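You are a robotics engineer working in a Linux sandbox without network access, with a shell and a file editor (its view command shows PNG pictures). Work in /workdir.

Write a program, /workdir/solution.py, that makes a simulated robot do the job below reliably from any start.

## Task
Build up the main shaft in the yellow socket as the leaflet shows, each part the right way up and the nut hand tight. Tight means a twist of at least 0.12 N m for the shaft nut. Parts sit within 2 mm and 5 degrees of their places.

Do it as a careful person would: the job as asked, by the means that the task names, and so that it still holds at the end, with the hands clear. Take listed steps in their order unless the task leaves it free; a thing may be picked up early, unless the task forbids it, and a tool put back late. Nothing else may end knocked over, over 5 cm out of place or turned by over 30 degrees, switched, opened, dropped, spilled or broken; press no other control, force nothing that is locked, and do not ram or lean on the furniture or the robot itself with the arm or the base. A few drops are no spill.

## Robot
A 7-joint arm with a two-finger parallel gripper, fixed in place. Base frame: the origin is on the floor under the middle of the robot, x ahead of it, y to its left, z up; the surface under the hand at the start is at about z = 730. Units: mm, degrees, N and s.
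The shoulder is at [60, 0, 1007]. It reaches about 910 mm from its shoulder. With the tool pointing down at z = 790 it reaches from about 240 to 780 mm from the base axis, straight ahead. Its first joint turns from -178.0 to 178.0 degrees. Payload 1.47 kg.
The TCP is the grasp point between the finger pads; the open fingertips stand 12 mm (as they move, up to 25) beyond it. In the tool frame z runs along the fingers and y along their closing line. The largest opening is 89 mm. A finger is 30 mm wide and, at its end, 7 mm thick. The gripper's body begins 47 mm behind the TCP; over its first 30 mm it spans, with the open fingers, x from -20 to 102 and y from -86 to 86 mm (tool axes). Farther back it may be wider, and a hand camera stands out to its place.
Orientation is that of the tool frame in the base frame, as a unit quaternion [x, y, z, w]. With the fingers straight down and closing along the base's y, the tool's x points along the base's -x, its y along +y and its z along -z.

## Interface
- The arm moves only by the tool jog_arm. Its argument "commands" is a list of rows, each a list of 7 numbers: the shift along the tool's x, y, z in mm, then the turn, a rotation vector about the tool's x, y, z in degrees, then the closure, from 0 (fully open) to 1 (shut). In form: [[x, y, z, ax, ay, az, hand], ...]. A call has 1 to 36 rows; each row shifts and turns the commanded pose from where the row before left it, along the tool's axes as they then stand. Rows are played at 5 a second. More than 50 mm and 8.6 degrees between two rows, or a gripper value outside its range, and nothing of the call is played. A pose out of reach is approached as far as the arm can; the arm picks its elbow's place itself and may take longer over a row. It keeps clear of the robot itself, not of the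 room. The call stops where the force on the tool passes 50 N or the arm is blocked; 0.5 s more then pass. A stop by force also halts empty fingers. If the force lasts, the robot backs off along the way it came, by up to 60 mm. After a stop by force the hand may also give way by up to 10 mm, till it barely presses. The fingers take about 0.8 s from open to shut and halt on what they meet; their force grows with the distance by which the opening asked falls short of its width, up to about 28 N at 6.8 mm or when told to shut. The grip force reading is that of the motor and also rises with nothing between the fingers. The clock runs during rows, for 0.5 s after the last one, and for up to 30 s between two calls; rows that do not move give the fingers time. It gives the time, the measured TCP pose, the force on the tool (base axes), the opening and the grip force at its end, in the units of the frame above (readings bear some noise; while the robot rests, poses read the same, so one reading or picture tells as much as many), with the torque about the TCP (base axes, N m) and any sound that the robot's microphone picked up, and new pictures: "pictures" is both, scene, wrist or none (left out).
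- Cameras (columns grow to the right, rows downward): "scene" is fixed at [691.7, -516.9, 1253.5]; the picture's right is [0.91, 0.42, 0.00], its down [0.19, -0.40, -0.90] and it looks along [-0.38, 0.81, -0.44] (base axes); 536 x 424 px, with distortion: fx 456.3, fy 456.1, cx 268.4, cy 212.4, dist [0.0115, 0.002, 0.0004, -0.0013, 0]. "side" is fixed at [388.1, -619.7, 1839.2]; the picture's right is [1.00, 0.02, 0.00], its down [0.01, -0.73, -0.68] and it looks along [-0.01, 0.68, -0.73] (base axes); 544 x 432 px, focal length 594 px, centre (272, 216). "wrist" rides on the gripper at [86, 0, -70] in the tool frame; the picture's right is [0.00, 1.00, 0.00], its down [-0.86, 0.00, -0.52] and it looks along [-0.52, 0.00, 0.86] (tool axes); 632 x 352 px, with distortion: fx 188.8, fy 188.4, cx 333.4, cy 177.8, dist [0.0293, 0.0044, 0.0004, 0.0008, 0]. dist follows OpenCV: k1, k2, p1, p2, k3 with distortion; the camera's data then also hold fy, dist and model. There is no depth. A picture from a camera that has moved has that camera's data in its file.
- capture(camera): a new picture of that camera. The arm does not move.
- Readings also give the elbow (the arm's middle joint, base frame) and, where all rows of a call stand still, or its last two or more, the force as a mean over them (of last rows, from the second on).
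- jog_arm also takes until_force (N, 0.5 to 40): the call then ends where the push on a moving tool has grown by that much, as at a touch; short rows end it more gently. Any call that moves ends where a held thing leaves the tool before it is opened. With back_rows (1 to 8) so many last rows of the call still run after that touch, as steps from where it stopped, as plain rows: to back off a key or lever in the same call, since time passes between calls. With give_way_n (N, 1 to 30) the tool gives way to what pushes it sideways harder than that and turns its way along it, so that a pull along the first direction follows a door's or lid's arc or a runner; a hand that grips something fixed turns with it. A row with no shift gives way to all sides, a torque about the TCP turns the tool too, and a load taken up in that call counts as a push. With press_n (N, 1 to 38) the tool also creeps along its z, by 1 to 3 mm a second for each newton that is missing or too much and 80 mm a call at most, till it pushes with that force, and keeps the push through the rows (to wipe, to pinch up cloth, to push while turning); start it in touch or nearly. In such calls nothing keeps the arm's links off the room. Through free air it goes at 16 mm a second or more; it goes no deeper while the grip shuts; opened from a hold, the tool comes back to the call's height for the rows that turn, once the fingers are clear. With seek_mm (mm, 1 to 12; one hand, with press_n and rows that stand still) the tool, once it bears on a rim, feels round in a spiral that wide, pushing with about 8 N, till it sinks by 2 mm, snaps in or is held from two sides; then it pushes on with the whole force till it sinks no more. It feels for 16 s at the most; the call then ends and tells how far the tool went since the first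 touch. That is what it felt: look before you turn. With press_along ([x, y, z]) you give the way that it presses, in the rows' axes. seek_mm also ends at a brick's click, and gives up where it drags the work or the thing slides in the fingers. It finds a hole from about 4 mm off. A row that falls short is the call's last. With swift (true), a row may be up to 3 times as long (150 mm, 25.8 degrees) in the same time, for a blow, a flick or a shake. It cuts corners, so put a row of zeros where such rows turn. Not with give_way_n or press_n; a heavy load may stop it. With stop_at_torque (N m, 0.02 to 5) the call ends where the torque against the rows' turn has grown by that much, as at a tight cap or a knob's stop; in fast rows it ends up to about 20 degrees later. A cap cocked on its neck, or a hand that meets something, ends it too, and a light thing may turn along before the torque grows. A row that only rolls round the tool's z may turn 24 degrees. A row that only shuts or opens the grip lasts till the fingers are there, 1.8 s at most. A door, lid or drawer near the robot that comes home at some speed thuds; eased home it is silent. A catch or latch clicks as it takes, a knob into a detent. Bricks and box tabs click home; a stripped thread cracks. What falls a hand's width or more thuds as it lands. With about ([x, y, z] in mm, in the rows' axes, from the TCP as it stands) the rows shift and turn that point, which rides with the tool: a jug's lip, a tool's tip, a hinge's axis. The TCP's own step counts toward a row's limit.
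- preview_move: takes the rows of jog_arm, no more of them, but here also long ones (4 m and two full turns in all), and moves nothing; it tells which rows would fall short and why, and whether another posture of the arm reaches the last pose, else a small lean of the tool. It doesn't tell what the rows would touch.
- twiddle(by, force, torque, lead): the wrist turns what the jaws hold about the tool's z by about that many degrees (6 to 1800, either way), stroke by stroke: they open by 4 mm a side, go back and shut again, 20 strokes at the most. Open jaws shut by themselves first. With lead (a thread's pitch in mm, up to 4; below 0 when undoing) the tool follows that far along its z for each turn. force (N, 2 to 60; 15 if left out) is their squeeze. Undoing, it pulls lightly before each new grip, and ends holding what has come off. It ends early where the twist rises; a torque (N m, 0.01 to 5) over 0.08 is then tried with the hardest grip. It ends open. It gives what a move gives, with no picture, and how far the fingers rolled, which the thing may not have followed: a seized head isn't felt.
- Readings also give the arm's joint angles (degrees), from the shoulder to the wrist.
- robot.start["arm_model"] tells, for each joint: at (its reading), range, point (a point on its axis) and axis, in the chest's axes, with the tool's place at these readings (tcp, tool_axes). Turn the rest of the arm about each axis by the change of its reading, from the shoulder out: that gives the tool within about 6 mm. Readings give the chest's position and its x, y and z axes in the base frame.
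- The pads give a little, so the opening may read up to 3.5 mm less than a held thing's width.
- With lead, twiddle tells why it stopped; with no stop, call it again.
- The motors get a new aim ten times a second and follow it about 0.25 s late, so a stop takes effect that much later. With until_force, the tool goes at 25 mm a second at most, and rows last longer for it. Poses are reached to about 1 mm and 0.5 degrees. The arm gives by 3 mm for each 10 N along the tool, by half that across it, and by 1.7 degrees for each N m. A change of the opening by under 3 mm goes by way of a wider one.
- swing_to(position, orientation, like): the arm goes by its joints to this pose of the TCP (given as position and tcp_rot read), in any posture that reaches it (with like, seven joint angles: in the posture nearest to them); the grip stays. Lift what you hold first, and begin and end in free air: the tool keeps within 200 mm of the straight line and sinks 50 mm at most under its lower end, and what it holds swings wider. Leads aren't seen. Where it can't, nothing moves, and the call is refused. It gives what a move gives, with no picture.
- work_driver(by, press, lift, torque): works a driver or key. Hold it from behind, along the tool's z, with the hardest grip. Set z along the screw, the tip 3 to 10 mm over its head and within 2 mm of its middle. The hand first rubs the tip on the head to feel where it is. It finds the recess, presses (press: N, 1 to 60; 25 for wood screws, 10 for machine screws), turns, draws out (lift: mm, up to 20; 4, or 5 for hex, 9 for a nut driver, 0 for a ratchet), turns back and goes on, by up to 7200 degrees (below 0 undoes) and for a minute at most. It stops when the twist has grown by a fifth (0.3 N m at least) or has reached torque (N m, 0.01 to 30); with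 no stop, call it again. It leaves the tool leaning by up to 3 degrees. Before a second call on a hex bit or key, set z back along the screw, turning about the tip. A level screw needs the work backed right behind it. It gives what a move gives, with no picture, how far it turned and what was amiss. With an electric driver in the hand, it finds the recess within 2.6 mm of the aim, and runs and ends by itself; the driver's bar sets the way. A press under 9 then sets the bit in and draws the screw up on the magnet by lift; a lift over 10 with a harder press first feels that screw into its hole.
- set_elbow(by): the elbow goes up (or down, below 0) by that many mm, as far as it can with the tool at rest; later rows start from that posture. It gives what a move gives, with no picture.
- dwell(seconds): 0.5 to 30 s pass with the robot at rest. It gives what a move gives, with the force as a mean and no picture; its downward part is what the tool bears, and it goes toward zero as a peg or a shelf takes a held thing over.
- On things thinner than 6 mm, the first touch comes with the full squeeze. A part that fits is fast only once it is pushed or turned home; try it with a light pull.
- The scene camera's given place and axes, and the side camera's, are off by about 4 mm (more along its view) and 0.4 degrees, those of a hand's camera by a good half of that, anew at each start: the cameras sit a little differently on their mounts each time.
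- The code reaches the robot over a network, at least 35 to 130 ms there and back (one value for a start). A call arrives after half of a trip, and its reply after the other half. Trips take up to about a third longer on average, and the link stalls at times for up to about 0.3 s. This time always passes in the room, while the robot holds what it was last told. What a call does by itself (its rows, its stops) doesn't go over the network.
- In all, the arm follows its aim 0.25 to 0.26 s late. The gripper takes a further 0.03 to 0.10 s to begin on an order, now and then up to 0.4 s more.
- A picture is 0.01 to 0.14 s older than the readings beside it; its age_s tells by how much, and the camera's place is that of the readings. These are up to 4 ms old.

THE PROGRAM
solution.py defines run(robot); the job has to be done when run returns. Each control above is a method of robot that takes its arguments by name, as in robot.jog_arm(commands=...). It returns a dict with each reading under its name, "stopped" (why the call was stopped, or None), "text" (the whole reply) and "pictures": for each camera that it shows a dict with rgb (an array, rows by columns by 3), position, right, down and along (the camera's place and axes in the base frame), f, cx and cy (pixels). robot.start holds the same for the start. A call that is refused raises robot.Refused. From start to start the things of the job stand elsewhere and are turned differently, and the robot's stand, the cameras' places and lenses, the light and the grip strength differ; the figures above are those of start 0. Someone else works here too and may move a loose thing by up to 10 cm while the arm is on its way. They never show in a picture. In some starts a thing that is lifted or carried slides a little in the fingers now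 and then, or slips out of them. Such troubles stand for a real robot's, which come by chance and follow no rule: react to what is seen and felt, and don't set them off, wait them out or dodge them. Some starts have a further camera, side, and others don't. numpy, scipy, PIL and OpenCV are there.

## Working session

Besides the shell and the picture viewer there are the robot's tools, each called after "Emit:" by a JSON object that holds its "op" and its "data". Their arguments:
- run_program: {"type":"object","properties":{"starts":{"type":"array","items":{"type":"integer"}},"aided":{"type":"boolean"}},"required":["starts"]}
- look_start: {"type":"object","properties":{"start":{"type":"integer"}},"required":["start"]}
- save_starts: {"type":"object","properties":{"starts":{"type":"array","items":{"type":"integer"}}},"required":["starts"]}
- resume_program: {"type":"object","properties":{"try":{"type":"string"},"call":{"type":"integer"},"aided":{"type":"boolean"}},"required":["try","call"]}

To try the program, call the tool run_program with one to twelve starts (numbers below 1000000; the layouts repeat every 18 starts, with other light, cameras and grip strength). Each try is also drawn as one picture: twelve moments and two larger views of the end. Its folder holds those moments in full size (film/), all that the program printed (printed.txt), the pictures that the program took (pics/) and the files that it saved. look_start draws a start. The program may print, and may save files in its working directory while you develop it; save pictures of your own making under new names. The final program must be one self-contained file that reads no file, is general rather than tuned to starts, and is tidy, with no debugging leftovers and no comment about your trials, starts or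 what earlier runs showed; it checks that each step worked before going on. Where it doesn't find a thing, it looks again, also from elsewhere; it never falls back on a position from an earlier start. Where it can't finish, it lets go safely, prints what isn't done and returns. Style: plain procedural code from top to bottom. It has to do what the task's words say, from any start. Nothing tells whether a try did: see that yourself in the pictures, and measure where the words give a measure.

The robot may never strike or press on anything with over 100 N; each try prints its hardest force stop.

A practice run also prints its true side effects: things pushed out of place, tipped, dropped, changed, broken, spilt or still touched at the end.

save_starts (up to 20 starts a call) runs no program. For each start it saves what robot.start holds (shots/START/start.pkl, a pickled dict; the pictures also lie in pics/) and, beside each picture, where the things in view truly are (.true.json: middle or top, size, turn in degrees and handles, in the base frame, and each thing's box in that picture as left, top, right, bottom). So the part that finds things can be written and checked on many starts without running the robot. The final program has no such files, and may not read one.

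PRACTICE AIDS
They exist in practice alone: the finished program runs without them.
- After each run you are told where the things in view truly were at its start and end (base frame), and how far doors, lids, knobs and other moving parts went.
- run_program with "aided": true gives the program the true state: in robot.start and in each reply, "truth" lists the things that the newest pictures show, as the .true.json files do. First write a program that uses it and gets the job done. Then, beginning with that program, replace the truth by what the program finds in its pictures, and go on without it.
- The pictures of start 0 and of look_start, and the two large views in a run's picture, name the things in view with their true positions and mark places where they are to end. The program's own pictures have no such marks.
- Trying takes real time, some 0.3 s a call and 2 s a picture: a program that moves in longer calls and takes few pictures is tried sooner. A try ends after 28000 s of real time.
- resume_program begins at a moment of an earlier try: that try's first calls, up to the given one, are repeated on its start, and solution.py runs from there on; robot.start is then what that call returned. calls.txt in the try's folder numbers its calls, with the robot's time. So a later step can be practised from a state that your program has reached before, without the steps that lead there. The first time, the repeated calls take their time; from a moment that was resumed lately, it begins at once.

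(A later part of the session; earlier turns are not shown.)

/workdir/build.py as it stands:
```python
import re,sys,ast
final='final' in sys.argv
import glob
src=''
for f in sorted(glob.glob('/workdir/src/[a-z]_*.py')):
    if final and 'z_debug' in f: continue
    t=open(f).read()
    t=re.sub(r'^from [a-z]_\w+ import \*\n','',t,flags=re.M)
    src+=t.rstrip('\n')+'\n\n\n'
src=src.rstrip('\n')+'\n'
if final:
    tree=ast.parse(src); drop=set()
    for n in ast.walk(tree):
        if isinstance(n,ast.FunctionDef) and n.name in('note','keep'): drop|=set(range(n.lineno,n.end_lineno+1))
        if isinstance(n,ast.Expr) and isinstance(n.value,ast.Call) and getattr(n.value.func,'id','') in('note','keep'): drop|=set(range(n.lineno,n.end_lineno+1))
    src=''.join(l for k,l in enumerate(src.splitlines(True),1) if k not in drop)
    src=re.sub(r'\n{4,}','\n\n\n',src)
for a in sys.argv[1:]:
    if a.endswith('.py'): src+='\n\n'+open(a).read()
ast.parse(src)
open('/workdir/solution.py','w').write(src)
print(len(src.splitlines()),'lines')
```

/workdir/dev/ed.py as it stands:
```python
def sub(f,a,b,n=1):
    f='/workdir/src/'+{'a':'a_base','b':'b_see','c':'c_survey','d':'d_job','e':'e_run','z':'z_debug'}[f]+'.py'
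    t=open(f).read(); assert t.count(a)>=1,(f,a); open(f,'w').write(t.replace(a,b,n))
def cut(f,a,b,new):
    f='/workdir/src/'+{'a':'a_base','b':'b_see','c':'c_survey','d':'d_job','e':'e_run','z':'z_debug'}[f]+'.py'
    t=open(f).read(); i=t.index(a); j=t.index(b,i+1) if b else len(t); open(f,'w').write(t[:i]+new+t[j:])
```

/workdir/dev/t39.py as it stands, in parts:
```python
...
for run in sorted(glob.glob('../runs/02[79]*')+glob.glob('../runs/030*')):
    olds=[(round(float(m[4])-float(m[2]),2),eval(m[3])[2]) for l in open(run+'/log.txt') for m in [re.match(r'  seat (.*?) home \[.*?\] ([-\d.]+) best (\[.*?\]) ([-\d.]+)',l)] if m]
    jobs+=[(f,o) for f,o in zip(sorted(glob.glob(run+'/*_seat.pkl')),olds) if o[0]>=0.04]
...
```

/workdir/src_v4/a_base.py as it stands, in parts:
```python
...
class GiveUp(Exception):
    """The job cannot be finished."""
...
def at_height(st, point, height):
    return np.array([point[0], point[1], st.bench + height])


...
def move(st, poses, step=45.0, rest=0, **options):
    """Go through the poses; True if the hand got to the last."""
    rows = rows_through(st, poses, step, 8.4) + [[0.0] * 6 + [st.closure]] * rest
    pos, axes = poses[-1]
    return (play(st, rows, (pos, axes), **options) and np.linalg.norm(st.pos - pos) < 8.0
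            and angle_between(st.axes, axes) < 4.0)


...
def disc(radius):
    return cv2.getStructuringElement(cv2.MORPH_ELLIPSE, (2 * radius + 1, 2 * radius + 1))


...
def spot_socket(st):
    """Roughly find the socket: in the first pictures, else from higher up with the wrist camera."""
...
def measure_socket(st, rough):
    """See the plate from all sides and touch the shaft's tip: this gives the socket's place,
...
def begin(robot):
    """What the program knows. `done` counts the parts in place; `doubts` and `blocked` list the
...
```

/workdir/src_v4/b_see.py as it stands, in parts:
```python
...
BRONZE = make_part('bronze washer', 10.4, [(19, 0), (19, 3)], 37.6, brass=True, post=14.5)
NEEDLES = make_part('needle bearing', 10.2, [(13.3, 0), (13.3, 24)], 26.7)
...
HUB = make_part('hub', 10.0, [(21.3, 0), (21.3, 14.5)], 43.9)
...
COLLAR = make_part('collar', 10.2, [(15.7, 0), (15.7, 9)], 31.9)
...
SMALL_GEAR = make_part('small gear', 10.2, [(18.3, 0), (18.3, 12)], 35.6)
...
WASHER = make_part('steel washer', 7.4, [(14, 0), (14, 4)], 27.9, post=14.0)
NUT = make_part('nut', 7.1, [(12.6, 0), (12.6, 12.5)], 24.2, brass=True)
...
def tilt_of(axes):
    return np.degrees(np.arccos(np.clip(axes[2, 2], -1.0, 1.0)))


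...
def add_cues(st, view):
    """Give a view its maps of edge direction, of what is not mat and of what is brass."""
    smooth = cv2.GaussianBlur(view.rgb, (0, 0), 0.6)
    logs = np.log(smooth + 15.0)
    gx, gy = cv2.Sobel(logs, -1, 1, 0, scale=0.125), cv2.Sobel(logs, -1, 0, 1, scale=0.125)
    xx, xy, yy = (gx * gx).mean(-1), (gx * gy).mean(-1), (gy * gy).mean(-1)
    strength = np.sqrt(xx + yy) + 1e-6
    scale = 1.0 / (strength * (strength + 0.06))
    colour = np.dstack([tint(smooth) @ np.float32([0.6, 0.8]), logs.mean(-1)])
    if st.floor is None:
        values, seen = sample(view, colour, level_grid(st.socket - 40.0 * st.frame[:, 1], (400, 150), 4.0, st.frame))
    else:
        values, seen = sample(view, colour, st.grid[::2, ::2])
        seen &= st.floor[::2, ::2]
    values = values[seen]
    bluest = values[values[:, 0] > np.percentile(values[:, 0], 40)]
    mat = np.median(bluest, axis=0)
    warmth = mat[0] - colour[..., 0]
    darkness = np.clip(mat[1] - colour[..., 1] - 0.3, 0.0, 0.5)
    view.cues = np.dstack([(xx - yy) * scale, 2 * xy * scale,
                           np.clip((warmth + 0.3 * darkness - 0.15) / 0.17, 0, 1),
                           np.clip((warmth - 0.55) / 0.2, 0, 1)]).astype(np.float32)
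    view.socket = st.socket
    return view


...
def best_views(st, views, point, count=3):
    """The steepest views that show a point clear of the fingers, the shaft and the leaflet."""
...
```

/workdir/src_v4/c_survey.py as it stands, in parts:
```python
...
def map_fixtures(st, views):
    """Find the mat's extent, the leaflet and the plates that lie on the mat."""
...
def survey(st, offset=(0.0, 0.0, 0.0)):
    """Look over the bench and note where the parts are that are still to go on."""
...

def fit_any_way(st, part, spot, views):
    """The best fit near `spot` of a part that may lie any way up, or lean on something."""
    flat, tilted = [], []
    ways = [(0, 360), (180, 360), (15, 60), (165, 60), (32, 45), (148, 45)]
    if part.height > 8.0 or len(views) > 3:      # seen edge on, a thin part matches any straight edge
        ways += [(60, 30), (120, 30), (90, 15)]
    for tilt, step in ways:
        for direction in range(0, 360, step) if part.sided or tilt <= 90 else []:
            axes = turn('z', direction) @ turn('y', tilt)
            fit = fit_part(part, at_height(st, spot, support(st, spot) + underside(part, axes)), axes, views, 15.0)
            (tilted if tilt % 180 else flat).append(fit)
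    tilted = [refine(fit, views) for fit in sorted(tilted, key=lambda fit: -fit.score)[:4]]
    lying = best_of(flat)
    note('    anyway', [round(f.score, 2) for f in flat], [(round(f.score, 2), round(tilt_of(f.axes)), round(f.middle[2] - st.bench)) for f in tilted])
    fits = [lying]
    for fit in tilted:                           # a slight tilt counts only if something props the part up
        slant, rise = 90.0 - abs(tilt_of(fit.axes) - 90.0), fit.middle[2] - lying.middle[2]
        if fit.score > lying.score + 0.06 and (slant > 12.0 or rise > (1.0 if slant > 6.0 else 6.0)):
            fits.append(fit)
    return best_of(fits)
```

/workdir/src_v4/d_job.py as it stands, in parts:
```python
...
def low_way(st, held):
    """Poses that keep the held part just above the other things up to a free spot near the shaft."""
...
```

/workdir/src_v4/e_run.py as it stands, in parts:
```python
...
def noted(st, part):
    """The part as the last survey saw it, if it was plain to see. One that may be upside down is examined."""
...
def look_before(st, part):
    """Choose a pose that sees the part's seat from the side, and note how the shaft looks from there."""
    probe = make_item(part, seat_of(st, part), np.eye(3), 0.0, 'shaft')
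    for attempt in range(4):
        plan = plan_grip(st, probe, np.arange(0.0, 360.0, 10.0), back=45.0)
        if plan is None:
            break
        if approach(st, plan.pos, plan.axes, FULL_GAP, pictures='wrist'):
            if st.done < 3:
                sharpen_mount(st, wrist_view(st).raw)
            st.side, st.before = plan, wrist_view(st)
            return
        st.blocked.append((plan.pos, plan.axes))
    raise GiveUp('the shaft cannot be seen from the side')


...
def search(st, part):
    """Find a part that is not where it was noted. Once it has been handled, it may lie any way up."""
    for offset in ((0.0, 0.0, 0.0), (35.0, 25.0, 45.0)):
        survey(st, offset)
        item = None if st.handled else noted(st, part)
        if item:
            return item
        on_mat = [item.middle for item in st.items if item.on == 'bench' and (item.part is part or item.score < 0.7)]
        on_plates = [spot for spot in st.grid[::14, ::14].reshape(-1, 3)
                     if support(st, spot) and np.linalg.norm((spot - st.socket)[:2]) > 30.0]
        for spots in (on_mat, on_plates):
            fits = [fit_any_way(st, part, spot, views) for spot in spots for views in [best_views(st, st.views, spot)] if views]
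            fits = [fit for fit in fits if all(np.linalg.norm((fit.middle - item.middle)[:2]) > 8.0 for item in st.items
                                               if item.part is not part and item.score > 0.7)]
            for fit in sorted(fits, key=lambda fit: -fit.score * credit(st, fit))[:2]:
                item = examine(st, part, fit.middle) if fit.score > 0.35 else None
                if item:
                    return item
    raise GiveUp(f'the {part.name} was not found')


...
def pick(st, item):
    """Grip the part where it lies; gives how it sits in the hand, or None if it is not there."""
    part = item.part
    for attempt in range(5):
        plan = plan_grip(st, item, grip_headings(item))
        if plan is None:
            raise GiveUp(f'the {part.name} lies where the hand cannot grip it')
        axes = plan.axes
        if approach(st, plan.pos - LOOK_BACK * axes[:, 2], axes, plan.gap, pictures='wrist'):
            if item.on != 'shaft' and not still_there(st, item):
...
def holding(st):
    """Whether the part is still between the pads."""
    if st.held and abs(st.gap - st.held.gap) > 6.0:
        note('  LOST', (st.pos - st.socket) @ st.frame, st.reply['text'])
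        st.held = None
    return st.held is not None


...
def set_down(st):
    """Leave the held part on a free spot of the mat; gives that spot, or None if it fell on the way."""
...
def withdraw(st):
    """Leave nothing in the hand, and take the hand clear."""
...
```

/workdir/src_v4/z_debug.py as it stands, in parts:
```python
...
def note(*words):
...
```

```bash
cd /workdir; ls runs | tr '\n' ' '; echo; grep -H -E "LOST|  examine" runs/02[3-9]*/log.txt runs/030*/log.txt | cut -c1-170 | sed 's/runs\///; s/\/log.txt//' | head -90; cat src/z_debug.py dev/sv.py
```

```text
001_start0 003_start0 004_start0 005_start0 006_start0 007_start0 008_start0 009_start0 010_start0 011_start0 012_start0 013_start0 013_start1 013_start12 013_start2 013_start3 013_start4 013_start5 013_start6 014_start10 014_start11 014_start2 014_start3 014_start4 014_start5 014_start6 014_start7 014_start8 014_start9 015_start13 015_start14 015_start15 015_start16 015_start17 016_start0 016_start12 016_start3 016_start6 017_start1 017_start10 017_start11 017_start13 017_start14 017_start17 017_start2 017_start4 017_start5 017_start7 017_start8 017_start9 018_start7 019_start12 019_start6 019_start7 020_start10 020_start14 020_start17 020_start4 021_start22 022_start0 022_start10 022_start13 022_start14 022_start17 022_start2 023_start13 023_start17 023_start2 024_start23 024_start24 024_start25 025_start26 025_start27 025_start35 026_start26 027_start26 027_start27 027_start28 027_start35 028_start21 028_start24 029_start24 029_start27 029_start29 029_start30 029_start31 029_start35 030_start32 030_start33 030_start34 030_start36 030_start37 030_start38 030_start39 030_start40 030_start41 030_start43 
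025_start26:  LOST [139.03, 0.79, 231.06] clock: 816.4 / wrist_force: [-1.1, 1.3, -0.7] / moment: [-0.07, -0.04, -0.04] / finger_gap: 0.0 / joint angles: [56
025_start35:  LOST [2.32, -2.48, 221.56] clock: 382.9 / wrist_force: [-0.2, 0.4, -0.1] / moment: [-0.01, -0.02, -0.02] / finger_gap: 0.1 / joint angles: [55.
027_start26:  LOST [68.79, -72.72, 228.66] clock: 747.7 / wrist_force: [-3.3, 1.7, -1.1] / moment: [-0.16, -0.22, -0.01] / finger_gap: 0.0 / joint angles: [-
027_start26:  examine large gear 4 [77.02, -73.31, 6.0] tilt 0.0 1.03
027_start27:  examine large dog gear 4 [-188.67, 144.94, 27.75] tilt 82.04 0.42
027_start27:  examine large dog gear 4 [-138.83, 99.32, 40.43] tilt 60.98 0.46
027_start27:  examine large dog gear 4 [-209.52, 76.98, 17.0] tilt 0.0 0.63
027_start27:  examine large dog gear 4 [-210.44, 77.2, 17.0] tilt 0.0 0.64
027_start27:  examine large dog gear 4 [-178.25, 131.77, 34.0] tilt 80.02 0.45
027_start27:  examine large dog gear 4 [-179.6, 139.71, 32.25] tilt 82.08 0.39
027_start27:  examine large dog gear 4 [-120.94, 100.42, 36.43] tilt 60.72 0.54
027_start27:  examine large dog gear 4 [-112.06, 133.86, 35.0] tilt 82.0 0.48
027_start28:  LOST [-143.34, -59.08, 68.66] clock: 432.6 / wrist_force: [0.7, -3.6, 0.2] / moment: [0.27, 0.12, -0.02] / finger_gap: 0.0 / joint angles: [7.3
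027_start28:  examine needle bearing 4 [-239.9, -148.05, 15.3] tilt 90.0 0.95
027_start28:  examine needle bearing 4 [-99.85, -122.01, 12.0] tilt 0.0 1.04
027_start28:  LOST [79.58, -79.5, 64.76] clock: 877.9 / wrist_force: [-1.7, -0.3, -0.5] / moment: [0.02, 0.01, 0.0] / finger_gap: 0.1 / joint angles: [11.6, 
027_start28:  examine taper bearing 4 [159.3, -134.65, 7.5] tilt 0.0 0.96
027_start35:  LOST [-79.54, -78.03, 66.76] clock: 293.1 / wrist_force: [-0.5, -0.3, 0.3] / moment: [-0.02, 0.05, 0.03] / finger_gap: 0.1 / joint angles: [60.
027_start35:  examine hub 4 [-125.89, -157.61, 7.25] tilt 0.0 1.15
027_start35:  LOST [-113.34, -29.25, 73.16] clock: 889.2 / wrist_force: [0.8, 0.3, -0.8] / moment: [0.05, 0.08, 0.03] / finger_gap: 0.0 / joint angles: [30.4
027_start35:  examine ring, teeth up 4 [-233.9, -1.1, 3.5] tilt 0.0 1.2
028_start21:  examine ring, teeth down 4 [-321.45, -79.68, 3.5] tilt 0.0 1.09
028_start21:  examine ring, teeth down 4 [-326.63, -107.43, 3.5] tilt 180.0 1.12
028_start21:  examine ring, teeth down 4 [-341.23, -155.57, 3.5] tilt 0.0 1.13
028_start21:  examine taper bearing 4 [282.15, -140.93, 7.5] tilt 0.0 0.89
028_start21:  examine taper bearing 4 [269.46, -123.0, 21.5] tilt 90.0 0.67
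028_start21:  examine taper bearing 4 [280.9, -142.09, 7.5] tilt 180.0 0.98
028_start21:  examine taper bearing 4 [269.9, -119.29, 21.0] tilt 90.0 0.61
028_start21:  examine taper bearing 4 [277.69, -128.05, 7.5] tilt 0.0 0.93
028_start21:  examine large dog gear 4 [-239.72, -39.99, 12.0] tilt 0.0 0.74
028_start21:  examine large dog gear 4 [-223.18, -17.64, 28.5] tilt 90.0 0.59
028_start21:  examine large dog gear 4 [-238.13, -37.49, 12.0] tilt 180.0 0.76
028_start21:  examine large dog gear 4 [-216.4, -29.89, 27.75] tilt 92.0 0.61
028_start21:  examine large dog gear 4 [-233.59, -38.55, 12.0] tilt 0.0 0.77
028_start21:  examine ring, teeth up 4 [318.67, -39.56, 3.5] tilt 0.0 1.11
028_start21:  examine ring, teeth up 4 [302.08, -19.28, 3.5] tilt 180.0 1.11
028_start21:  examine ring, teeth up 4 [306.79, -19.52, 3.5] tilt 0.0 1.14
028_start21:  examine small dog gear 4 [-338.3, -38.92, 10.41] tilt 6.39 0.85
028_start21:  examine small dog gear 4 [-367.8, -48.27, 12.0] tilt 0.0 0.78
028_start21:  examine small dog gear 4 [-321.69, -24.87, 25.5] tilt 86.0 0.54
028_start24:  examine ring, teeth down 4 [-342.37, -117.01, 3.5] tilt 180.0 1.02
028_start24:  examine ring, teeth down 4 [-336.86, -96.74, 3.5] tilt 180.0 1.08
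028_start24:  examine ring, teeth down 4 [-339.62, -89.13, 3.5] tilt 180.0 1.03
028_start24:  examine ring, teeth down 4 [-341.91, -94.44, 3.5] tilt 180.0 1.06
028_start24:  examine taper bearing 4 [281.91, -117.75, 7.5] tilt 0.0 0.88
028_start24:  examine taper bearing 4 [273.88, -100.6, 24.0] tilt 92.0 0.61
028_start24:  examine taper bearing 4 [281.82, -123.86, 7.5] tilt 180.0 0.92
028_start24:  examine taper bearing 4 [269.27, -104.53, 24.0] tilt 90.0 0.52
028_start24:  examine large dog gear 4 [-37.67, -137.03, 12.0] tilt 0.0 0.77
028_start24:  examine large dog gear 4 [-15.13, -129.26, 31.0] tilt 90.0 0.45
028_start24:  examine ring, teeth up 4 [-40.64, -137.59, 3.5] tilt 0.0 1.07
028_start24:  examine ring, teeth up 4 [-3.58, -142.8, 3.5] tilt 0.0 1.06
028_start24:  examine ring, teeth up 4 [-14.93, -140.55, 3.5] tilt 0.0 1.08
028_start24:  examine ring, teeth up 4 [-9.79, -140.52, 3.5] tilt 0.0 1.08
028_start24:  examine small dog gear 4 [-118.05, -139.65, 12.0] tilt 0.0 0.89
028_start24:  examine small dog gear 4 [-96.72, -132.82, 26.25] tilt 90.0 0.49
029_start24:  examine sleeve 4 [-240.84, -79.17, 10.0] tilt 0.0 1.12
029_start24:  examine sleeve 4 [-241.21, -72.85, 10.0] tilt 0.0 1.12
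029_start27:  LOST [112.91, -28.71, 69.26] clock: 839.0 / wrist_force: [-1.1, 1.8, -0.7] / moment: [-0.18, -0.11, 0.02] / finger_gap: 0.0 / joint angles: [35
029_start27:  examine taper bearing 4 [262.55, -137.18, 7.5] tilt 0.0 0.91
029_start27:  LOST [101.36, -1.58, 69.46] clock: 1036.0 / wrist_force: [0.5, 0.3, 0.8] / moment: [-0.02, 0.01, 0.0] / finger_gap: 0.0 / joint angles: [49.3, 
029_start27:  examine nut 4 [147.68, 12.46, 6.25] tilt 0.0 1.03
029_start29:  LOST [-40.17, -2.04, 230.16] clock: 422.5 / wrist_force: [2.6, -3.2, 0.1] / moment: [0.32, 0.23, -0.04] / finger_gap: 0.0 / joint angles: [29.2
029_start29:  examine hub 4 [-100.0, 0.42, 7.25] tilt 0.0 1.11
029_start29:  examine small dog gear 4 [-73.27, -141.79, 12.0] tilt 0.0 0.77
029_start29:  LOST [0.48, -0.47, 198.86] clock: 1222.6 / wrist_force: [0.2, -0.3, -0.4] / moment: [-0.05, 0.04, 0.0] / finger_gap: 13.1 / joint angles: [29.9
029_start31:  LOST [-102.24, -2.15, 67.26] clock: 318.9 / wrist_force: [-0.6, 0.8, 0.7] / moment: [0.01, -0.04, 0.03] / finger_gap: 34.5 / joint angles: [53.
029_start31:  examine hub 4 [-116.46, -2.95, 7.25] tilt 0.0 1.1
029_start35:  examine sleeve 4 [-98.5, -114.88, 10.0] tilt 0.0 1.13
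029_start35:  LOST [134.3, 7.09, 186.46] clock: 847.6 / wrist_force: [1.4, 0.3, 5.0] / moment: [-0.16, -0.07, 0.01] / finger_gap: 0.0 / joint angles: [39.6, 
029_start35:  examine large gear 4 [227.58, 122.99, 6.0] tilt 0.0 0.92
030_start34:  examine large dog gear 4 [-40.15, 82.5, 12.0] tilt 0.0 0.71
030_start37:  examine large dog gear 4 [-38.65, 79.65, 12.0] tilt 0.0 0.75
030_start38:  examine taper bearing 4 [64.95, 85.03, 7.5] tilt 0.0 0.88
030_start39:  examine steel washer 4 [144.64, 101.4, 15.62] tilt 64.23 0.56
030_start40:  examine ring, teeth down 4 [-63.66, -140.38, 3.5] tilt 0.0 1.08
030_start40:  examine ring, teeth down 4 [-116.81, -154.35, 3.5] tilt 0.0 1.13
030_start43:  LOST [117.18, 0.37, 66.36] clock: 912.5 / wrist_force: [-1.6, 2.0, -0.3] / moment: [-0.22, -0.16, 0.03] / finger_gap: 0.2 / joint angles: [62.0
030_start43:  examine nut 4 [241.89, 13.33, 11.85] tilt 90.0 0.71
030_start43:  examine nut 4 [-94.44, -120.79, 6.25] tilt 0.0 1.04
import numpy as np
import pickle
LOG = []


def note(*words):
    def short(w):
        if isinstance(w, (np.ndarray, float, np.floating)):
            return np.round(w, 2).tolist() if np.ndim(w) else round(float(w), 2)
        if isinstance(w, dict):
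            return {k: short(v) for k, v in w.items()}
        if isinstance(w, str) and w.startswith('clock:'):
            return ' / '.join(l for l in w.split('\n') if not l.startswith(('position', 'tcp_rot', 'elbow', 'chest', 'gripper_f', 'joints allow', 'mean f')))
        return w
    if words:
        print(*[short(w) for w in words], file=open('log.txt', 'a'), flush=True)
        if str(words[0]).strip() in ('LOST', 'approach failed', 'descent', 'carry', 'REGRIP', 'UPENDED', 'TAKE OFF', 'MISSED', 'END'):
            print(' '.join(str(short(w)) for w in words)[:110])


def keep(st, name, views=None, **more):
    pickle.dump(dict(views=[v.raw for v in (views or st.views)], socket=st.socket, frame=st.frame, mount=st.mount, bench=st.bench,
                     pos=st.pos, axes=st.axes, done=st.done, items=[(i.part.name, i.middle) for i in st.items], **more),
                open(f'{len(LOG):03d}_{name}.pkl', 'wb'))
    LOG.append(name)
import sys; sys.path.insert(0,'/workdir/src'); sys.path.insert(0,'/workdir/dev')
from a_base import *
import pickle,glob
from PIL import Image
from geo import montage,gam
def loadsv(s):
    f=sorted(glob.glob(f'/workdir/runs/01[345]_start{s}/survey.pkl'))[-1]
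    d=pickle.load(open(f,'rb'))
    st=SimpleNamespace(**d); st.floor=None; st.views=[calibrated(p,st.mount) for p in d['views']]
    return st
def ortho(st,h=10,cell=1.0):
    grid=level_grid(st.socket+st.frame@[20,-30,h],(470,270),cell,st.frame)[::-1]
    out=np.zeros(grid.shape);best=np.full(grid.shape[:2],1e9)
    for v in st.views:
        im,seen=sample(v,v.rgb,grid,FREE_ROWS)
        d=np.linalg.norm((grid-v.pos)[...,:2],axis=-1)+1e9*~seen
        m=d<best; out[m]=im[m]; best[m]=d[m]
    return out.astype(np.uint8)
if __name__=='__main__':
    for k in range(3):
        montage([gam(ortho(loadsv(s)),0.75) for s in range(6*k,6*k+6)],2,f'/workdir/pics/o{k}.png',labels=list(range(6*k,6*k+6)))
def loadpk(f):
    d=pickle.load(open(f,'rb'))
    st=SimpleNamespace(**d); st.floor=None; st.views=[calibrated(p,st.mount) for p in d['views']]
    return st
def loadpic(f,mount):
    import json
    p=json.load(open(f[:-4]+'.json')); p['rgb']=np.array(Image.open(f).convert('RGB'))
    return calibrated(p,mount)
```

```bash
cd /workdir; python3 - <<'E'
import sys; sys.path.insert(0,'/workdir/dev')
from ed import *
sub('c',"""    if st.floor is None:
        map_fixtures(st, st.views)
""","""    if st.floor is None:
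        map_fixtures(st, st.views)
        st.first_views = st.views
""")
sub('c',"""def fit_any_way(""",'''def contrasted_views(st, point):
    """Views of a point in which only what has come there since the first survey counts."""
    now, then = best_views(st, st.views, point), best_views(st, st.first_views, point)
    return [SimpleNamespace(**{**vars(view), 'cues': view.cues * (sign * len(now + then) / len(views))})
            for views, sign in ((now, 1.0), (then, -1.0)) for view in views if now]


def fit_any_way(''')
sub('e',"""        for spots in (on_mat, on_plates):
            fits = [fit_any_way(st, part, spot, views) for spot in spots for views in [best_views(st, st.views, spot)] if views]
""","""        for sights in (((spot, best_views(st, st.views, spot)) for spot in on_mat),
                       ((spot, contrasted_views(st, spot)) for spot in on_plates)):
            fits = [fit_any_way(st, part, spot, views) for spot, views in sights if views]
""")
E
cat > dev/x10.py <<'E'
def run(robot):
    global free_spots
    st = begin(robot)
    measure_socket(st, spot_socket(st))
    survey(st)
    real = free_spots
    rack = st.racks[np.linalg.norm(st.racks - st.socket, axis=1).argmin()]
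    cells = st.grid[cv2.erode(st.rack_cells.astype(np.uint8), disc(7)) > 0]
    posts = np.array([i.middle for i in st.items if i.on == 'post'])
    far = cells[np.linalg.norm(cells[:, None, :2] - posts[:, :2], axis=-1).min(1).argmax()]
    plan = [(COLLAR, st.socket + st.frame @ [43, -18, 8]), (NUT, st.socket + st.frame @ [-42, -20, 8]),
            (SMALL_GEAR, at_height(st, far, 5)), (WASHER, st.socket + st.frame @ [5, -40, 8])]
    for part, place in plan:
        item = noted(st, part) or search(st, part)
        if not pick(st, item):
            item = search(st, part)
            if not pick(st, item): continue
        move(st, low_way(st, st.held)[:1])
        free_spots = lambda st, room: [place]
        try:
            note('PLACED', part.name, (set_down(st) - st.socket) @ st.frame)
        except Exception as e:
            note('cannot', part.name, e)
            free_spots = real
            if holding(st): set_down(st)
        free_spots = real
    st.handled = True
    for part, _ in plan:
        try:
            item = search(st, part)
            note('FOUND', part.name, (item.middle - st.socket) @ st.frame, item.score, tilt_of(item.axes))
            if pick(st, item):
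                move(st, low_way(st, st.held)[:1])
                note('MOVED', (set_down(st) - st.socket) @ st.frame)
        except Exception as e:
            note('failed', part.name, repr(e))
    withdraw(st)
E
python3 build.py dev/x10.py
```

```text
1443 lines
```

Emit:
{"op": "run_program", "data": {"starts": [0,2]}}

```text
start 0: the program ran to its end; ended at 686 s after 272 calls; force stops 0; side effects: none; picture: runs/031_start0/film.png
truly, at the start (base frame, mm): 
truly, at the end (base frame, mm): 
  descent [-0.34, -0.09, 5.96] clock: 368.9 / wrist_force: [-0.6, -0.1, 0.5] / moment: [-0.01, -0.02, 0.02] / 
  descent [-0.7, -0.74, 5.95] clock: 379.1 / wrist_force: [0.3, -0.3, 0.2] / moment: [0.02, -0.04, -0.01] / fi
  descent [2.88, 1.0, 6.05] clock: 390.0 / wrist_force: [-0.1, -0.4, 0.5] / moment: [0.02, -0.01, 0.0] / finge

start 2: the program ran to its end; ended at 773 s after 283 calls; force stops 0; side effects: none; picture: runs/031_start2/film.png
truly, at the start (base frame, mm): 
truly, at the end (base frame, mm): 
  descent [0.61, 0.41, 6.53] clock: 768.2 / wrist_force: [-0.3, -0.2, 0.7] / moment: [-0.01, -0.01, 0.04] / fi
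```

```bash
cd /workdir; for s in 0 2; do echo == $s; grep -v -E "preview|joints|anyway" runs/031_start$s/log.txt | cut -c1-200; done
```

```text
== 0
survey sleeve [-259.  -95.] 1.01; large dog [-159.  -99.] 0.89; small dog [ 107. -161.] 1.01; large gea [ -51. -179.] 1.02; hub [107.  10.] 1.20; taper bea [-126.    7.] 0.93; small gea [361. -52.] 1.
  plan (12, 31, -170, 0, 0, np.float64(42.4))
  look collar [-0.15, -0.85] 1.19 at [40.28, -100.94, 4.5]
  grip collar 32.0 err [-0.86, -0.5, 0.1] F [-0.2, -0.2, -0.1]
  set down [47.17, -20.87, 43.42] 100.13 16.0 level 0.0 drop 6.0
PLACED collar [41.72, -16.86, 23.69]
  plan (13, 73, -170, 0, 0, np.float64(36.2))
  look nut [-0.5, 0.5] 1.05 at [215.05, -4.96, 6.25]
  plan (13, 73, 155, 0, 0, np.float64(36.2))
  look nut [-0.5, 0.5] 1.17 at [214.34, -4.96, 6.25]
  grip nut 24.1 err [-1.61, -0.62, -0.45] F [-0.2, 0.5, 0.3]
  set down [-45.89, -21.41, 43.71] -25.38 16.0 level 0.0 drop 6.0
PLACED nut [-42.35, -20.43, 24.01]
  plan (13, 73, -170, 0, 0, np.float64(47.6))
  look small gear [-0.15, -0.35] 1.01 at [361.36, -52.47, 6.0]
  grip small gear 35.6 err [0.42, -0.81, -1.17] F [0.2, -0.2, 0.5]
  set down [-169.58, 57.97, 45.89] 129.98 0.0 level 0.0 drop 14.0
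PLACED small gear [-169.76, 57.8, 24.2]
  plan (8, 8, 180, 0, 0, np.float64(39.0))
  look steel washer [-0.35, 1.8] 0.59 at [123.4, 75.55, 16.0]
  grip steel washer 28.2 err [0.14, -0.38, -2.08] F [-0.3, 0.6, -0.3]
cannot steel washer there is no free place to set a part down
  set down [180.03, -79.97, 21.79] -179.9 0.0 level 0.0 drop 0.0
survey sleeve [-259.  -95.] 1.00; large dog [-159. -100.] 0.90; small dog [ 106. -161.] 1.02; large gea [ -51. -179.] 1.01; hub [107.  10.] 1.19; taper bea [-126.    8.] 0.92; needle be [-331.  -92.] 
  plan (13, 100, -6, 0, 0, 88.8)
  plan (14, 100, -156, 0, 0, 88.8)
  plan (14, 99, -166, 0, 0, 88.8)
  plan (14, 100, 104, 0, 0, 88.8)
  examine collar 4 [179.89, -77.43, 4.5] tilt 0.0 0.71
FOUND collar [179.89, -77.43, 4.5] 0.71 0.0
  plan (13, 73, -160, 0, 0, np.float64(42.4))
  look collar [0.0, 0.7] 0.66 at [179.39, -76.93, 4.5]
  grip collar 27.6 err [-0.66, -0.06, -0.6] F [0.5, 1.0, 1.0]
survey sleeve [-259.  -95.] 1.00; large dog [-159.  -99.] 0.89; small dog [ 107. -161.] 1.02; large gea [ -52. -179.] 1.01; hub [107.  10.] 1.20; taper bea [-126.    7.] 0.93; needle be [-331.  -92.] 
  plan (13, 100, -26, 0, 0, 88.8)
  plan (14, 100, -156, 0, 0, 88.8)
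  plan (14, 99, -166, 0, 0, 88.8)
  plan (13, 100, 44, 0, 0, 88.8)
  examine nut 4 [179.37, -78.12, 2.8] tilt 23.23 0.7
FOUND nut [179.37, -78.12, 2.8] 0.7 23.23
  plan (13, 65, -164, 0, 0, np.float64(36.2))
  look nut [0.35, -0.35] 0.88 at [179.87, -78.12, 2.8]
  descent [-0.34, -0.09, 5.96] clock: 368.9 / wrist_force: [-0.6, -0.1, 0.5] / moment: [-0.01, -0.02, 0.02] / finger_gap: 36.8 / joint angles: [24.4, 16.1, -5.0, 137.7, 3.2, 26.4, 1.1] / stopped in ro
  plan (8, 55, -164, -18, 0, np.float64(36.2))
  look nut [-1.35, 0.0] 0.83 at [178.92, -79.08, 2.8]
  descent [-0.7, -0.74, 5.95] clock: 379.1 / wrist_force: [0.3, -0.3, 0.2] / moment: [0.02, -0.04, -0.01] / finger_gap: 36.8 / joint angles: [22.8, 12.3, -6.2, 153.3, -14.7, -3.6, 16.1] / stopped in r
  plan (8, 43, -164, 18, 0, np.float64(36.2))
  look nut [2.35, -0.15] 0.62 at [180.68, -77.52, 2.8]
  descent [2.88, 1.0, 6.05] clock: 390.0 / wrist_force: [-0.1, -0.4, 0.5] / moment: [0.02, -0.01, 0.0] / finger_gap: 36.8 / joint angles: [18.9, 26.3, -0.2, 117.4, 1.1, 54.2, 2.3] / stopped in row 2: 
  plan None
failed nut GiveUp('the nut lies where the hand cannot grip it')
survey sleeve [-259.  -95.] 1.03; large dog [-159.  -99.] 0.88; small dog [ 107. -161.] 1.01; large gea [ -51. -179.] 1.02; hub [107.  11.] 1.20; taper bea [-127.    7.] 0.94; needle be [-331.  -93.] 
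  plan (13, 100, -26, 0, 0, 88.8)
  plan (14, 99, -156, 0, 0, 88.8)
  plan (14, 98, -166, 0, 0, 88.8)
  plan (13, 100, 44, 0, 0, 88.8)
  examine small gear 4 [180.37, -78.19, 6.0] tilt 0.0 0.49
  plan (13, 69, -5, 0, 0, 88.8)
  plan (13, 64, -95, 0, 0, 88.8)
  plan (13, 69, 175, 0, 0, 88.8)
  plan (12, 48, 145, 0, 0, 88.8)
  examine small gear 4 [-168.56, 56.22, 11.0] tilt 0.0 0.63
FOUND small gear [-168.56, 56.22, 11.0] 0.63 0.0
  plan (1, 3, -50, 0, 0, np.float64(47.6))
  look small gear [3.15, 0.35] 0.7 at [-166.59, 58.7, 11.0]
  grip small gear 35.5 err [0.32, 0.4, 0.33] F [0.2, -0.4, -0.2]
  set down [259.42, -119.95, 25.06] -50.02 0.0 level 0.0 drop 0.0
MOVED [260.47, -120.83, 5.4]
survey sleeve [-259.  -95.] 1.00; large dog [-159. -100.] 0.90; small dog [ 107. -161.] 1.02; large gea [ -51. -179.] 1.04; hub [107.  10.] 1.19; taper bea [-127.    7.] 0.95; small gea [ 260. -122.] 
  plan (13, 100, -26, 0, 0, 88.8)
  plan (14, 89, -156, 0, 0, 88.8)
  plan (14, 100, 154, 0, 0, 88.8)
  plan (13, 90, 44, 0, 0, 88.8)
  examine steel washer 4 [180.01, -77.63, 2.0] tilt 0.0 1.08
FOUND steel washer [180.01, -77.63, 2.0] 1.08 0.0
  plan (13, 71, -140, 0, 0, np.float64(39.0))
  look steel washer [-1.15, -0.5] 0.93 at [179.56, -78.8, 2.0]
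  grip steel washer 28.1 err [-0.11, 1.01, -0.78] F [1.4, -0.3, 0.2]
  set down [179.99, -60.11, 25.26] -140.07 0.0 level 0.0 drop 0.0
MOVED [180.95, -59.01, 1.8]
== 2
survey sleeve [-344. -120.] 1.14; large dog [-327.    1.] 0.96; small dog [141. -79.] 1.10; large gea [ 331. -167.] 1.12; hub [-129.  -45.] 1.18; taper bea [66. 86.] 0.89; small gea [192.  34.] 1.08; 
  plan (13, 73, -120, 0, 0, np.float64(42.4))
  look collar [0.35, 0.0] 1.13 at [-177.76, -151.78, 4.5]
  grip collar 31.5 err [-0.83, 0.09, -1.9] F [0.4, 0.0, -0.3]
  set down [48.47, -19.48, 39.74] 120.0 16.0 level 0.0 drop 0.0
PLACED collar [43.12, -17.22, 12.97]
  plan (11, 14, -160, 0, 0, np.float64(36.2))
  look nut [0.0, 0.35] 1.04 at [15.5, -83.41, 6.25]
  plan (9, 12, -87, 0, 6, np.float64(36.2))
  look nut [0.65, -0.15] 1.11 at [16.07, -83.06, 6.25]
  grip nut 24.2 err [0.21, 0.03, 0.95] F [0.0, -0.6, 0.5]
cannot nut there is no free place to set a part down
  set down [64.26, -143.86, 25.29] -86.98 0.0 level 0.0 drop 0.0
  plan (12, 39, 120, 0, 0, np.float64(47.6))
  look small gear [-1.0, -0.35] 1.04 at [191.41, 33.5, 6.0]
  grip small gear 35.6 err [-2.2, 1.5, 0.33] F [-0.7, -1.0, -0.2]
  set down [-170.13, 91.44, 44.3] 149.96 0.0 level 0.0 drop 14.0
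PLACED small gear [-167.92, 92.35, 24.61]
  plan (7, 8, 180, 0, 0, np.float64(39.0))
  look steel washer [-1.5, 1.0] 0.67 at [125.05, 73.82, 16.0]
  grip steel washer 27.9 err [-0.55, 0.03, -1.68] F [0.1, 0.0, -0.1]
cannot steel washer there is no free place to set a part down
  set down [59.61, -140.39, 21.51] -180.0 0.0 level 0.0 drop 0.0
survey sleeve [-344. -120.] 1.14; large dog [-326.    1.] 0.98; small dog [141. -78.] 1.09; large gea [ 332. -167.] 1.14; hub [-129.  -45.] 1.19; small gea [64. 86.] 1.02; needle be [ -48. -146.] 0.99
  plan (12, 64, -49, 0, 0, 88.8)
  plan (13, 75, -59, 0, 0, 88.8)
  plan (13, 68, -169, 0, 0, 88.8)
  plan (13, 79, 101, 0, 0, 88.8)
  examine collar 4 [59.47, -137.11, 9.66] tilt 17.45 0.84
FOUND collar [59.47, -137.11, 9.66] 0.84 17.45
  plan (12, 37, -133, 0, 0, np.float64(42.4))
  look collar [0.15, -0.65] 0.81 at [60.04, -137.47, 9.66]
  grip collar 27.5 err [-0.53, 1.47, -0.74] F [-0.6, -0.7, 0.7]
survey sleeve [-344. -120.] 1.14; large dog [-327.    0.] 0.96; small dog [141. -78.] 1.09; large gea [ 331. -166.] 1.13; hub [-129.  -45.] 1.19; small gea [64. 85.] 0.99; needle be [ -48. -146.] 0.99
  plan (11, 34, -25, 0, 0, 88.8)
  plan (11, 34, -115, 0, 0, 88.8)
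  plan (11, 34, -125, 0, 0, 88.8)
  plan (11, 34, 145, 0, 0, 88.8)
  examine nut 4 [-188.75, 63.83, 20.1] tilt 74.01 0.5
  plan (11, 34, -25, 0, 0, 88.8)
  plan (11, 34, -115, 0, 0, 88.8)
  plan (11, 34, -125, 0, 0, 88.8)
  plan (11, 34, 145, 0, 0, 88.8)
  examine nut 4 [-164.5, 93.33, 11.25] tilt 0.0 0.51
survey sleeve [-344. -120.] 1.14; large dog [-328.    1.] 1.02; small dog [141. -79.] 1.07; large gea [ 331. -167.] 1.08; hub [-128.  -45.] 1.16; small gea [64. 87.] 1.06; needle be [-274.  138.] 0.97
  plan (11, 34, -25, 0, 0, 88.8)
  plan (11, 34, -115, 0, 0, 88.8)
  plan (11, 34, -125, 0, 0, 88.8)
  plan (11, 34, 145, 0, 0, 88.8)
  examine nut 4 [-164.5, 93.4, 11.25] tilt 0.0 0.51
  plan (10, 58, 12, 9, 0, 88.8)
  plan (10, 14, -98, 0, 0, 88.8)
  plan (10, 14, -168, 0, 0, 88.8)
  plan (10, 14, 142, 0, 0, 88.8)
  examine nut 4 [-169.53, 95.27, 12.55] tilt 14.82 0.54
failed nut GiveUp('the nut was not found')
survey sleeve [-344. -120.] 1.14; large dog [-326.    1.] 0.97; small dog [141. -79.] 1.10; large gea [ 331. -167.] 1.13; hub [-129.  -45.] 1.19; small gea [65. 87.] 0.99; needle be [ -48. -146.] 1.00
  plan (11, 25, -46, 0, 0, 88.8)
  plan (11, 16, -136, 0, 0, 88.8)
  plan (11, 32, 174, 0, 0, 88.8)
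  plan (11, 35, 64, 0, 0, 88.8)
  examine small gear 4 [63.43, 86.07, 6.0] tilt 0.0 0.55
FOUND small gear [63.43, 86.07, 6.0] 0.55 0.0
  plan (6, 9, 120, 9, 0, np.float64(47.6))
  look small gear [-0.8, -1.0] 0.79 at [63.57, 84.8, 6.0]
  grip small gear 41.5 err [1.31, -0.45, -0.73] F [0.0, -0.3, -0.9]
survey sleeve [-344. -120.] 1.13; large dog [-327.    1.] 0.97; small dog [141. -78.] 1.09; large gea [ 331. -166.] 1.13; hub [-129.  -45.] 1.18; small gea [64. 86.] 0.95; needle be [ -48. -146.] 0.99
  plan (10, 75, 33, 9, 0, 88.8)
  plan (10, 12, -117, 0, 0, 88.8)
  plan (10, 12, -127, 0, 0, 88.8)
  plan (10, 50, 83, 9, 0, 88.8)
  examine steel washer 4 [-165.29, 94.39, 16.86] tilt 14.54 0.58
FOUND steel washer [-165.29, 94.39, 16.86] 0.58 14.54
  plan (-17, -1, -119, -9, -6, np.float64(34.0))
  look steel washer [0.65, 3.85] 0.56 at [-167.54, 97.58, 16.86]
  descent [0.61, 0.41, 6.53] clock: 768.2 / wrist_force: [-0.3, -0.2, 0.7] / moment: [-0.01, -0.01, 0.04] / finger_gap: 34.7 / joint angles: [51.5, 49.5, 9.4, 79.2, -9.5, 43.3, 2.3] / stopped in row 3
  plan None
failed steel washer GiveUp('the steel washer lies where the hand cannot grip it')
```

```bash
cd /workdir; python3 - <<'E'
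import sys; sys.path.insert(0,'/workdir/dev')
from ed import *
sub('e',"""        if plan is None:
            raise GiveUp(f'the {part.name} lies where the hand cannot grip it')
""","""        if plan is None:
            return None
""")
sub('e','''"""Grip the part where it lies; gives how it sits in the hand, or None if it is not there."""''','''"""Grip the part where it lies; gives how it sits in the hand, or None if it is not to be had there."""''')
E
cat > dev/x10.py <<'E'
def run(robot):
    global free_spots
    st = begin(robot)
    measure_socket(st, spot_socket(st))
    survey(st)
    real = free_spots
    cells = st.grid[cv2.erode(st.rack_cells.astype(np.uint8), disc(7)) > 0]
    posts = np.array([i.middle for i in st.items if i.on == 'post'])
    far = cells[np.linalg.norm(cells[:, None, :2] - posts[:, :2], axis=-1).min(1).argmax()]
    P = lambda x, y: st.socket + st.frame @ [x, y, 8]
    which = int(abs(st.socket[0]) * 10) % 2
    plan = [(COLLAR, P(43, -18)), (NUT, P(-43, -18)), (NUT, at_height(st, far, 5)), (SMALL_GEAR, P(-46, -20)), (WASHER, P(43, -20))] if which else \
           [(NUT, P(43, -18)), (NEEDLES, P(-43, -15)), (HUB, P(50, -15)), (COLLAR, at_height(st, far, 5)), (BRONZE, P(46, -20))]
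    for part, place in plan:
        st.handled = False
        item = noted(st, part) or search(st, part)
        if not pick(st, item):
            item = search(st, part)
            if not pick(st, item): continue
        move(st, low_way(st, st.held)[:1])
        free_spots = lambda st, room: [place]
        try:
            note('PLACED', part.name, (set_down(st) - st.socket) @ st.frame)
        except Exception as e:
            note('cannot', part.name, e)
            free_spots = real
            if holding(st): set_down(st)
            survey(st)
            continue
        free_spots = real
        st.handled = True
        try:
            for k in range(5):
                item = search(st, part)
                note('FOUND', part.name, (item.middle - st.socket) @ st.frame, item.score, tilt_of(item.axes))
                if pick(st, item):
                    move(st, low_way(st, st.held)[:1])
                    note('MOVED', (set_down(st) - st.socket) @ st.frame)
                    break
                st.doubts.append((part, item.middle))
            else:
                break
        except Exception as e:
            note('failed', part.name, repr(e))
            break
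        survey(st)
    withdraw(st)
E
python3 build.py dev/x10.py
```

```text
1453 lines
```

Emit:
{"op": "run_program", "data": {"starts": [0,1,3,5]}}

```text
start 0: the program ran to its end; ended at 613 s after 228 calls; force stops 0; side effects: none; picture: runs/032_start0/film.png
truly, at the start (base frame, mm): 
truly, at the end (base frame, mm): 
  approach failed [-61.93, -50.42, 161.33] clock: 93.4 / wrist_force: [-0.2, 0.8, 0.0] / moment: [0.0, 0.02, 0
  LOST [39.19, -100.5, 229.36] clock: 93.4 / wrist_force: [-0.2, 0.8, 0.0] / moment: [0.0, 0.02, 0.02] / finge
  approach failed [-13.34, 43.84, 177.66] clock: 611.0 / wrist_force: [2.5, -6.2, -0.1] / moment: [0.58, 0.28,
  LOST [145.42, -57.56, 229.96] clock: 611.0 / wrist_force: [2.5, -6.2, -0.1] / moment: [0.58, 0.28, 0.02] / f

start 1: the program ran to its end; ended at 1240 s after 512 calls; force stops 0; side effects: none; picture: runs/032_start1/film.png
truly, at the start (base frame, mm): 
truly, at the end (base frame, mm):

start 3: the program ran to its end; ended at 864 s after 344 calls; force stops 0; side effects: none; picture: runs/032_start3/film.png
truly, at the start (base frame, mm): 
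truly, at the end (base frame, mm):

start 5: the program ran to its end; ended at 931 s after 365 calls; force stops 0; side effects: none; picture: runs/032_start5/film.png
truly, at the start (base frame, mm): 
truly, at the end (base frame, mm):
```

```bash
cd /workdir; for s in 0 1 3 5; do echo == $s; grep -E "PLACED|FOUND|MOVED|failed|cannot|examine|grip|plan None|survey" runs/032_start$s/log.txt | sed 's/^survey.*/survey/' | cut -c1-100; done
```

```text
== 0
survey
  grip collar 32.2 err [-0.61, -0.52, 0.5] F [0.0, 1.8, 0.4]
  approach failed [-61.93, -50.42, 161.33] clock: 93.4 / wrist_force: [-0.2, 0.8, 0.0] / moment: [0.
cannot collar unsupported operand type(s) for -: 'NoneType' and 'float'
survey
  grip nut 0.0 err [-0.53, -0.69, 0.05] F [0.0, -0.1, -0.2]
survey
  grip nut 24.4 err [-0.83, -0.8, -1.55] F [0.6, -0.1, 0.3]
PLACED nut [-42.41, -16.61, 23.46]
survey
  examine nut 4 [-43.14, -17.93, 14.25] tilt 0.0 0.76
FOUND nut [-43.14, -17.93, 14.25] 0.76 0.0
  grip nut 24.2 err [0.66, 0.7, 1.0] F [0.4, -0.9, 0.2]
MOVED [178.61, -80.7, 7.51]
survey
  grip nut 24.2 err [-0.9, 0.11, -0.95] F [-0.2, 0.0, -0.3]
PLACED nut [-168.29, 92.77, 25.25]
survey
  examine nut 4 [-173.1, 91.31, 11.25] tilt 0.0 0.9
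FOUND nut [-173.1, 91.31, 11.25] 0.9 0.0
  grip nut 24.2 err [0.17, -0.49, -0.85] F [-0.2, -0.4, 0.6]
  approach failed [-13.34, 43.84, 177.66] clock: 611.0 / wrist_force: [2.5, -6.2, -0.1] / moment: [0
failed nut TypeError("unsupported operand type(s) for -: 'NoneType' and 'float'")
== 1
survey
  grip nut 24.1 err [-0.67, 0.24, 0.25] F [0.4, 0.3, -0.4]
PLACED nut [42.99, -17.33, 25.13]
survey
  examine nut 3 [44.11, -18.55, 14.25] tilt 0.0 0.77
FOUND nut [44.11, -18.55, 14.25] 0.77 0.0
  grip nut 24.0 err [-1.21, -0.38, 0.79] F [-0.3, -0.9, 0.2]
MOVED [318.87, -19.05, 6.36]
survey
  grip needle bearing 26.7 err [0.58, -1.14, -0.73] F [0.4, 0.0, 0.2]
PLACED needle bearing [-42.44, -14.89, 28.12]
survey
  examine needle bearing 4 [-251.85, -195.35, 12.0] tilt 0.0 0.9
FOUND needle bearing [-251.85, -195.35, 12.0] 0.9 0.0
  grip needle bearing 26.8 err [1.4, -1.25, 1.27] F [-0.6, 0.8, 0.2]
MOVED [399.39, -79.36, 12.29]
survey
  grip hub 43.7 err [0.49, 1.66, -0.0] F [-1.0, -0.3, 0.2]
PLACED hub [48.56, -15.06, 17.67]
survey
  examine hub 4 [-6.5, -99.8, 7.25] tilt 0.0 0.96
FOUND hub [-6.5, -99.8, 7.25] 0.96 0.0
  grip hub 45.8 err [0.64, -0.05, 1.2] F [-0.9, 0.3, -0.2]
survey
  examine hub 4 [45.79, -14.8, 15.25] tilt 0.0 0.85
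FOUND hub [45.79, -14.8, 15.25] 0.85 0.0
  grip hub 44.0 err [0.19, -0.74, 0.53] F [-0.3, -0.2, 0.4]
MOVED [-279.39, -39.11, 7.23]
survey
  grip collar 32.0 err [1.25, 0.65, 0.8] F [-0.3, -0.9, 0.3]
PLACED collar [-169.75, 58.82, 16.1]
survey
  examine collar 4 [398.95, -80.55, 18.64] tilt 8.24 0.7
FOUND collar [398.95, -80.55, 18.64] 0.7 8.24
  grip collar 26.7 err [0.79, -0.24, -0.37] F [0.0, 0.2, 0.4]
survey
  examine collar 4 [398.1, -82.0, 18.64] tilt 10.76 0.7
FOUND collar [398.1, -82.0, 18.64] 0.7 10.76
  grip collar 26.6 err [-0.85, 0.42, 0.29] F [0.7, -0.1, 0.1]
survey
  examine collar 4 [397.4, -82.15, 18.64] tilt 6.0 0.69
FOUND collar [397.4, -82.15, 18.64] 0.69 6.0
  grip collar 27.0 err [0.29, -0.53, -0.28] F [-0.2, -0.1, -0.2]
survey
  examine collar 4 [395.35, -80.75, 17.64] tilt 10.74 0.69
FOUND collar [395.35, -80.75, 17.64] 0.69 10.74
  grip collar 26.7 err [-0.59, 0.13, -0.91] F [-0.3, 0.7, 0.6]
survey
  examine collar 4 [394.15, -81.45, 17.64] tilt 8.24 0.68
FOUND collar [394.15, -81.45, 17.64] 0.68 8.24
  grip collar 26.7 err [0.6, -0.07, -0.87] F [0.2, 0.0, 0.4]
== 3
survey
  grip nut 24.1 err [-0.07, -0.25, -0.75] F [-0.3, -0.5, -0.8]
PLACED nut [42.37, -17.81, 24.34]
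survey
  examine nut 4 [45.78, -19.27, 16.05] tilt 8.54 0.77
FOUND nut [45.78, -19.27, 16.05] 0.77 8.54
  grip nut 26.6 err [1.29, -0.76, -0.31] F [-0.1, -0.2, 0.9]
MOVED [240.29, 40.91, 9.15]
survey
  grip needle bearing 0.0 err [0.37, 0.07, 0.97] F [0.8, -0.4, 0.0]
survey
  grip needle bearing 26.6 err [-0.48, -0.18, 0.77] F [0.0, -0.6, 1.0]
cannot needle bearing there is no free place to set a part down
survey
  grip hub 43.7 err [-0.53, 0.64, -0.3] F [-0.2, 0.2, 1.3]
PLACED hub [49.34, -14.93, 16.12]
survey
  examine hub 4 [200.21, -62.92, 7.25] tilt 0.0 1.07
FOUND hub [200.21, -62.92, 7.25] 1.07 0.0
  grip hub 45.3 err [0.08, -0.29, -0.3] F [-0.3, 0.0, -0.4]
survey
  examine hub 4 [46.59, -15.32, 15.25] tilt 0.0 0.82
FOUND hub [46.59, -15.32, 15.25] 0.82 0.0
  grip hub 43.5 err [-0.99, 0.05, -0.3] F [-0.2, -0.4, 0.7]
MOVED [320.47, -19.88, 6.95]
survey
  grip collar 32.1 err [-0.93, 0.26, -0.2] F [-0.9, -0.7, -0.6]
cannot collar there is no free place to set a part down
survey
  grip bronze washer 38.0 err [0.73, 0.32, -0.44] F [-0.9, 0.5, 0.3]
cannot bronze washer there is no free place to set a part down
survey
== 5
survey
  grip nut 24.1 err [-1.24, 0.31, 1.45] F [1.5, 2.0, 2.0]
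PLACED nut [43.0, -17.76, 24.29]
survey
  examine nut 4 [42.48, -17.23, 14.25] tilt 0.0 0.77
FOUND nut [42.48, -17.23, 14.25] 0.77 0.0
  grip nut 24.1 err [0.16, -0.99, 0.76] F [-0.3, -1.1, 0.8]
MOVED [-240.52, -60.06, 6.26]
survey
  grip needle bearing 26.8 err [0.09, -0.04, 0.67] F [-0.8, -0.7, 0.3]
cannot needle bearing there is no free place to set a part down
survey
  grip hub 44.1 err [1.48, 0.82, 0.7] F [0.3, -0.4, -0.8]
PLACED hub [49.64, -16.13, 15.64]
survey
  examine hub 4 [263.65, -71.06, 7.25] tilt 0.0 0.92
FOUND hub [263.65, -71.06, 7.25] 0.92 0.0
  grip hub 45.5 err [-0.33, -0.46, -1.5] F [0.3, 0.0, 0.1]
survey
  examine hub 3 [47.18, -15.92, 15.25] tilt 0.0 0.95
FOUND hub [47.18, -15.92, 15.25] 0.95 0.0
  grip hub 44.0 err [0.63, 0.53, -0.86] F [-0.3, 0.4, 0.2]
MOVED [-0.47, -139.75, 7.05]
survey
  grip collar 31.6 err [-1.55, -1.02, -0.7] F [-0.1, -0.7, 0.6]
PLACED collar [-166.03, 92.19, 22.0]
survey
  examine collar 4 [-166.0, 92.83, 9.5] tilt 0.0 0.8
FOUND collar [-166.0, 92.83, 9.5] 0.8 0.0
  grip collar 32.0 err [0.58, 0.51, 0.0] F [0.2, -1.0, 0.2]
MOVED [299.22, 22.31, 3.9]
survey
  grip bronze washer 37.6 err [1.58, -0.52, -0.44] F [1.0, -0.6, 0.7]
cannot bronze washer there is no free place to set a part down
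survey
```

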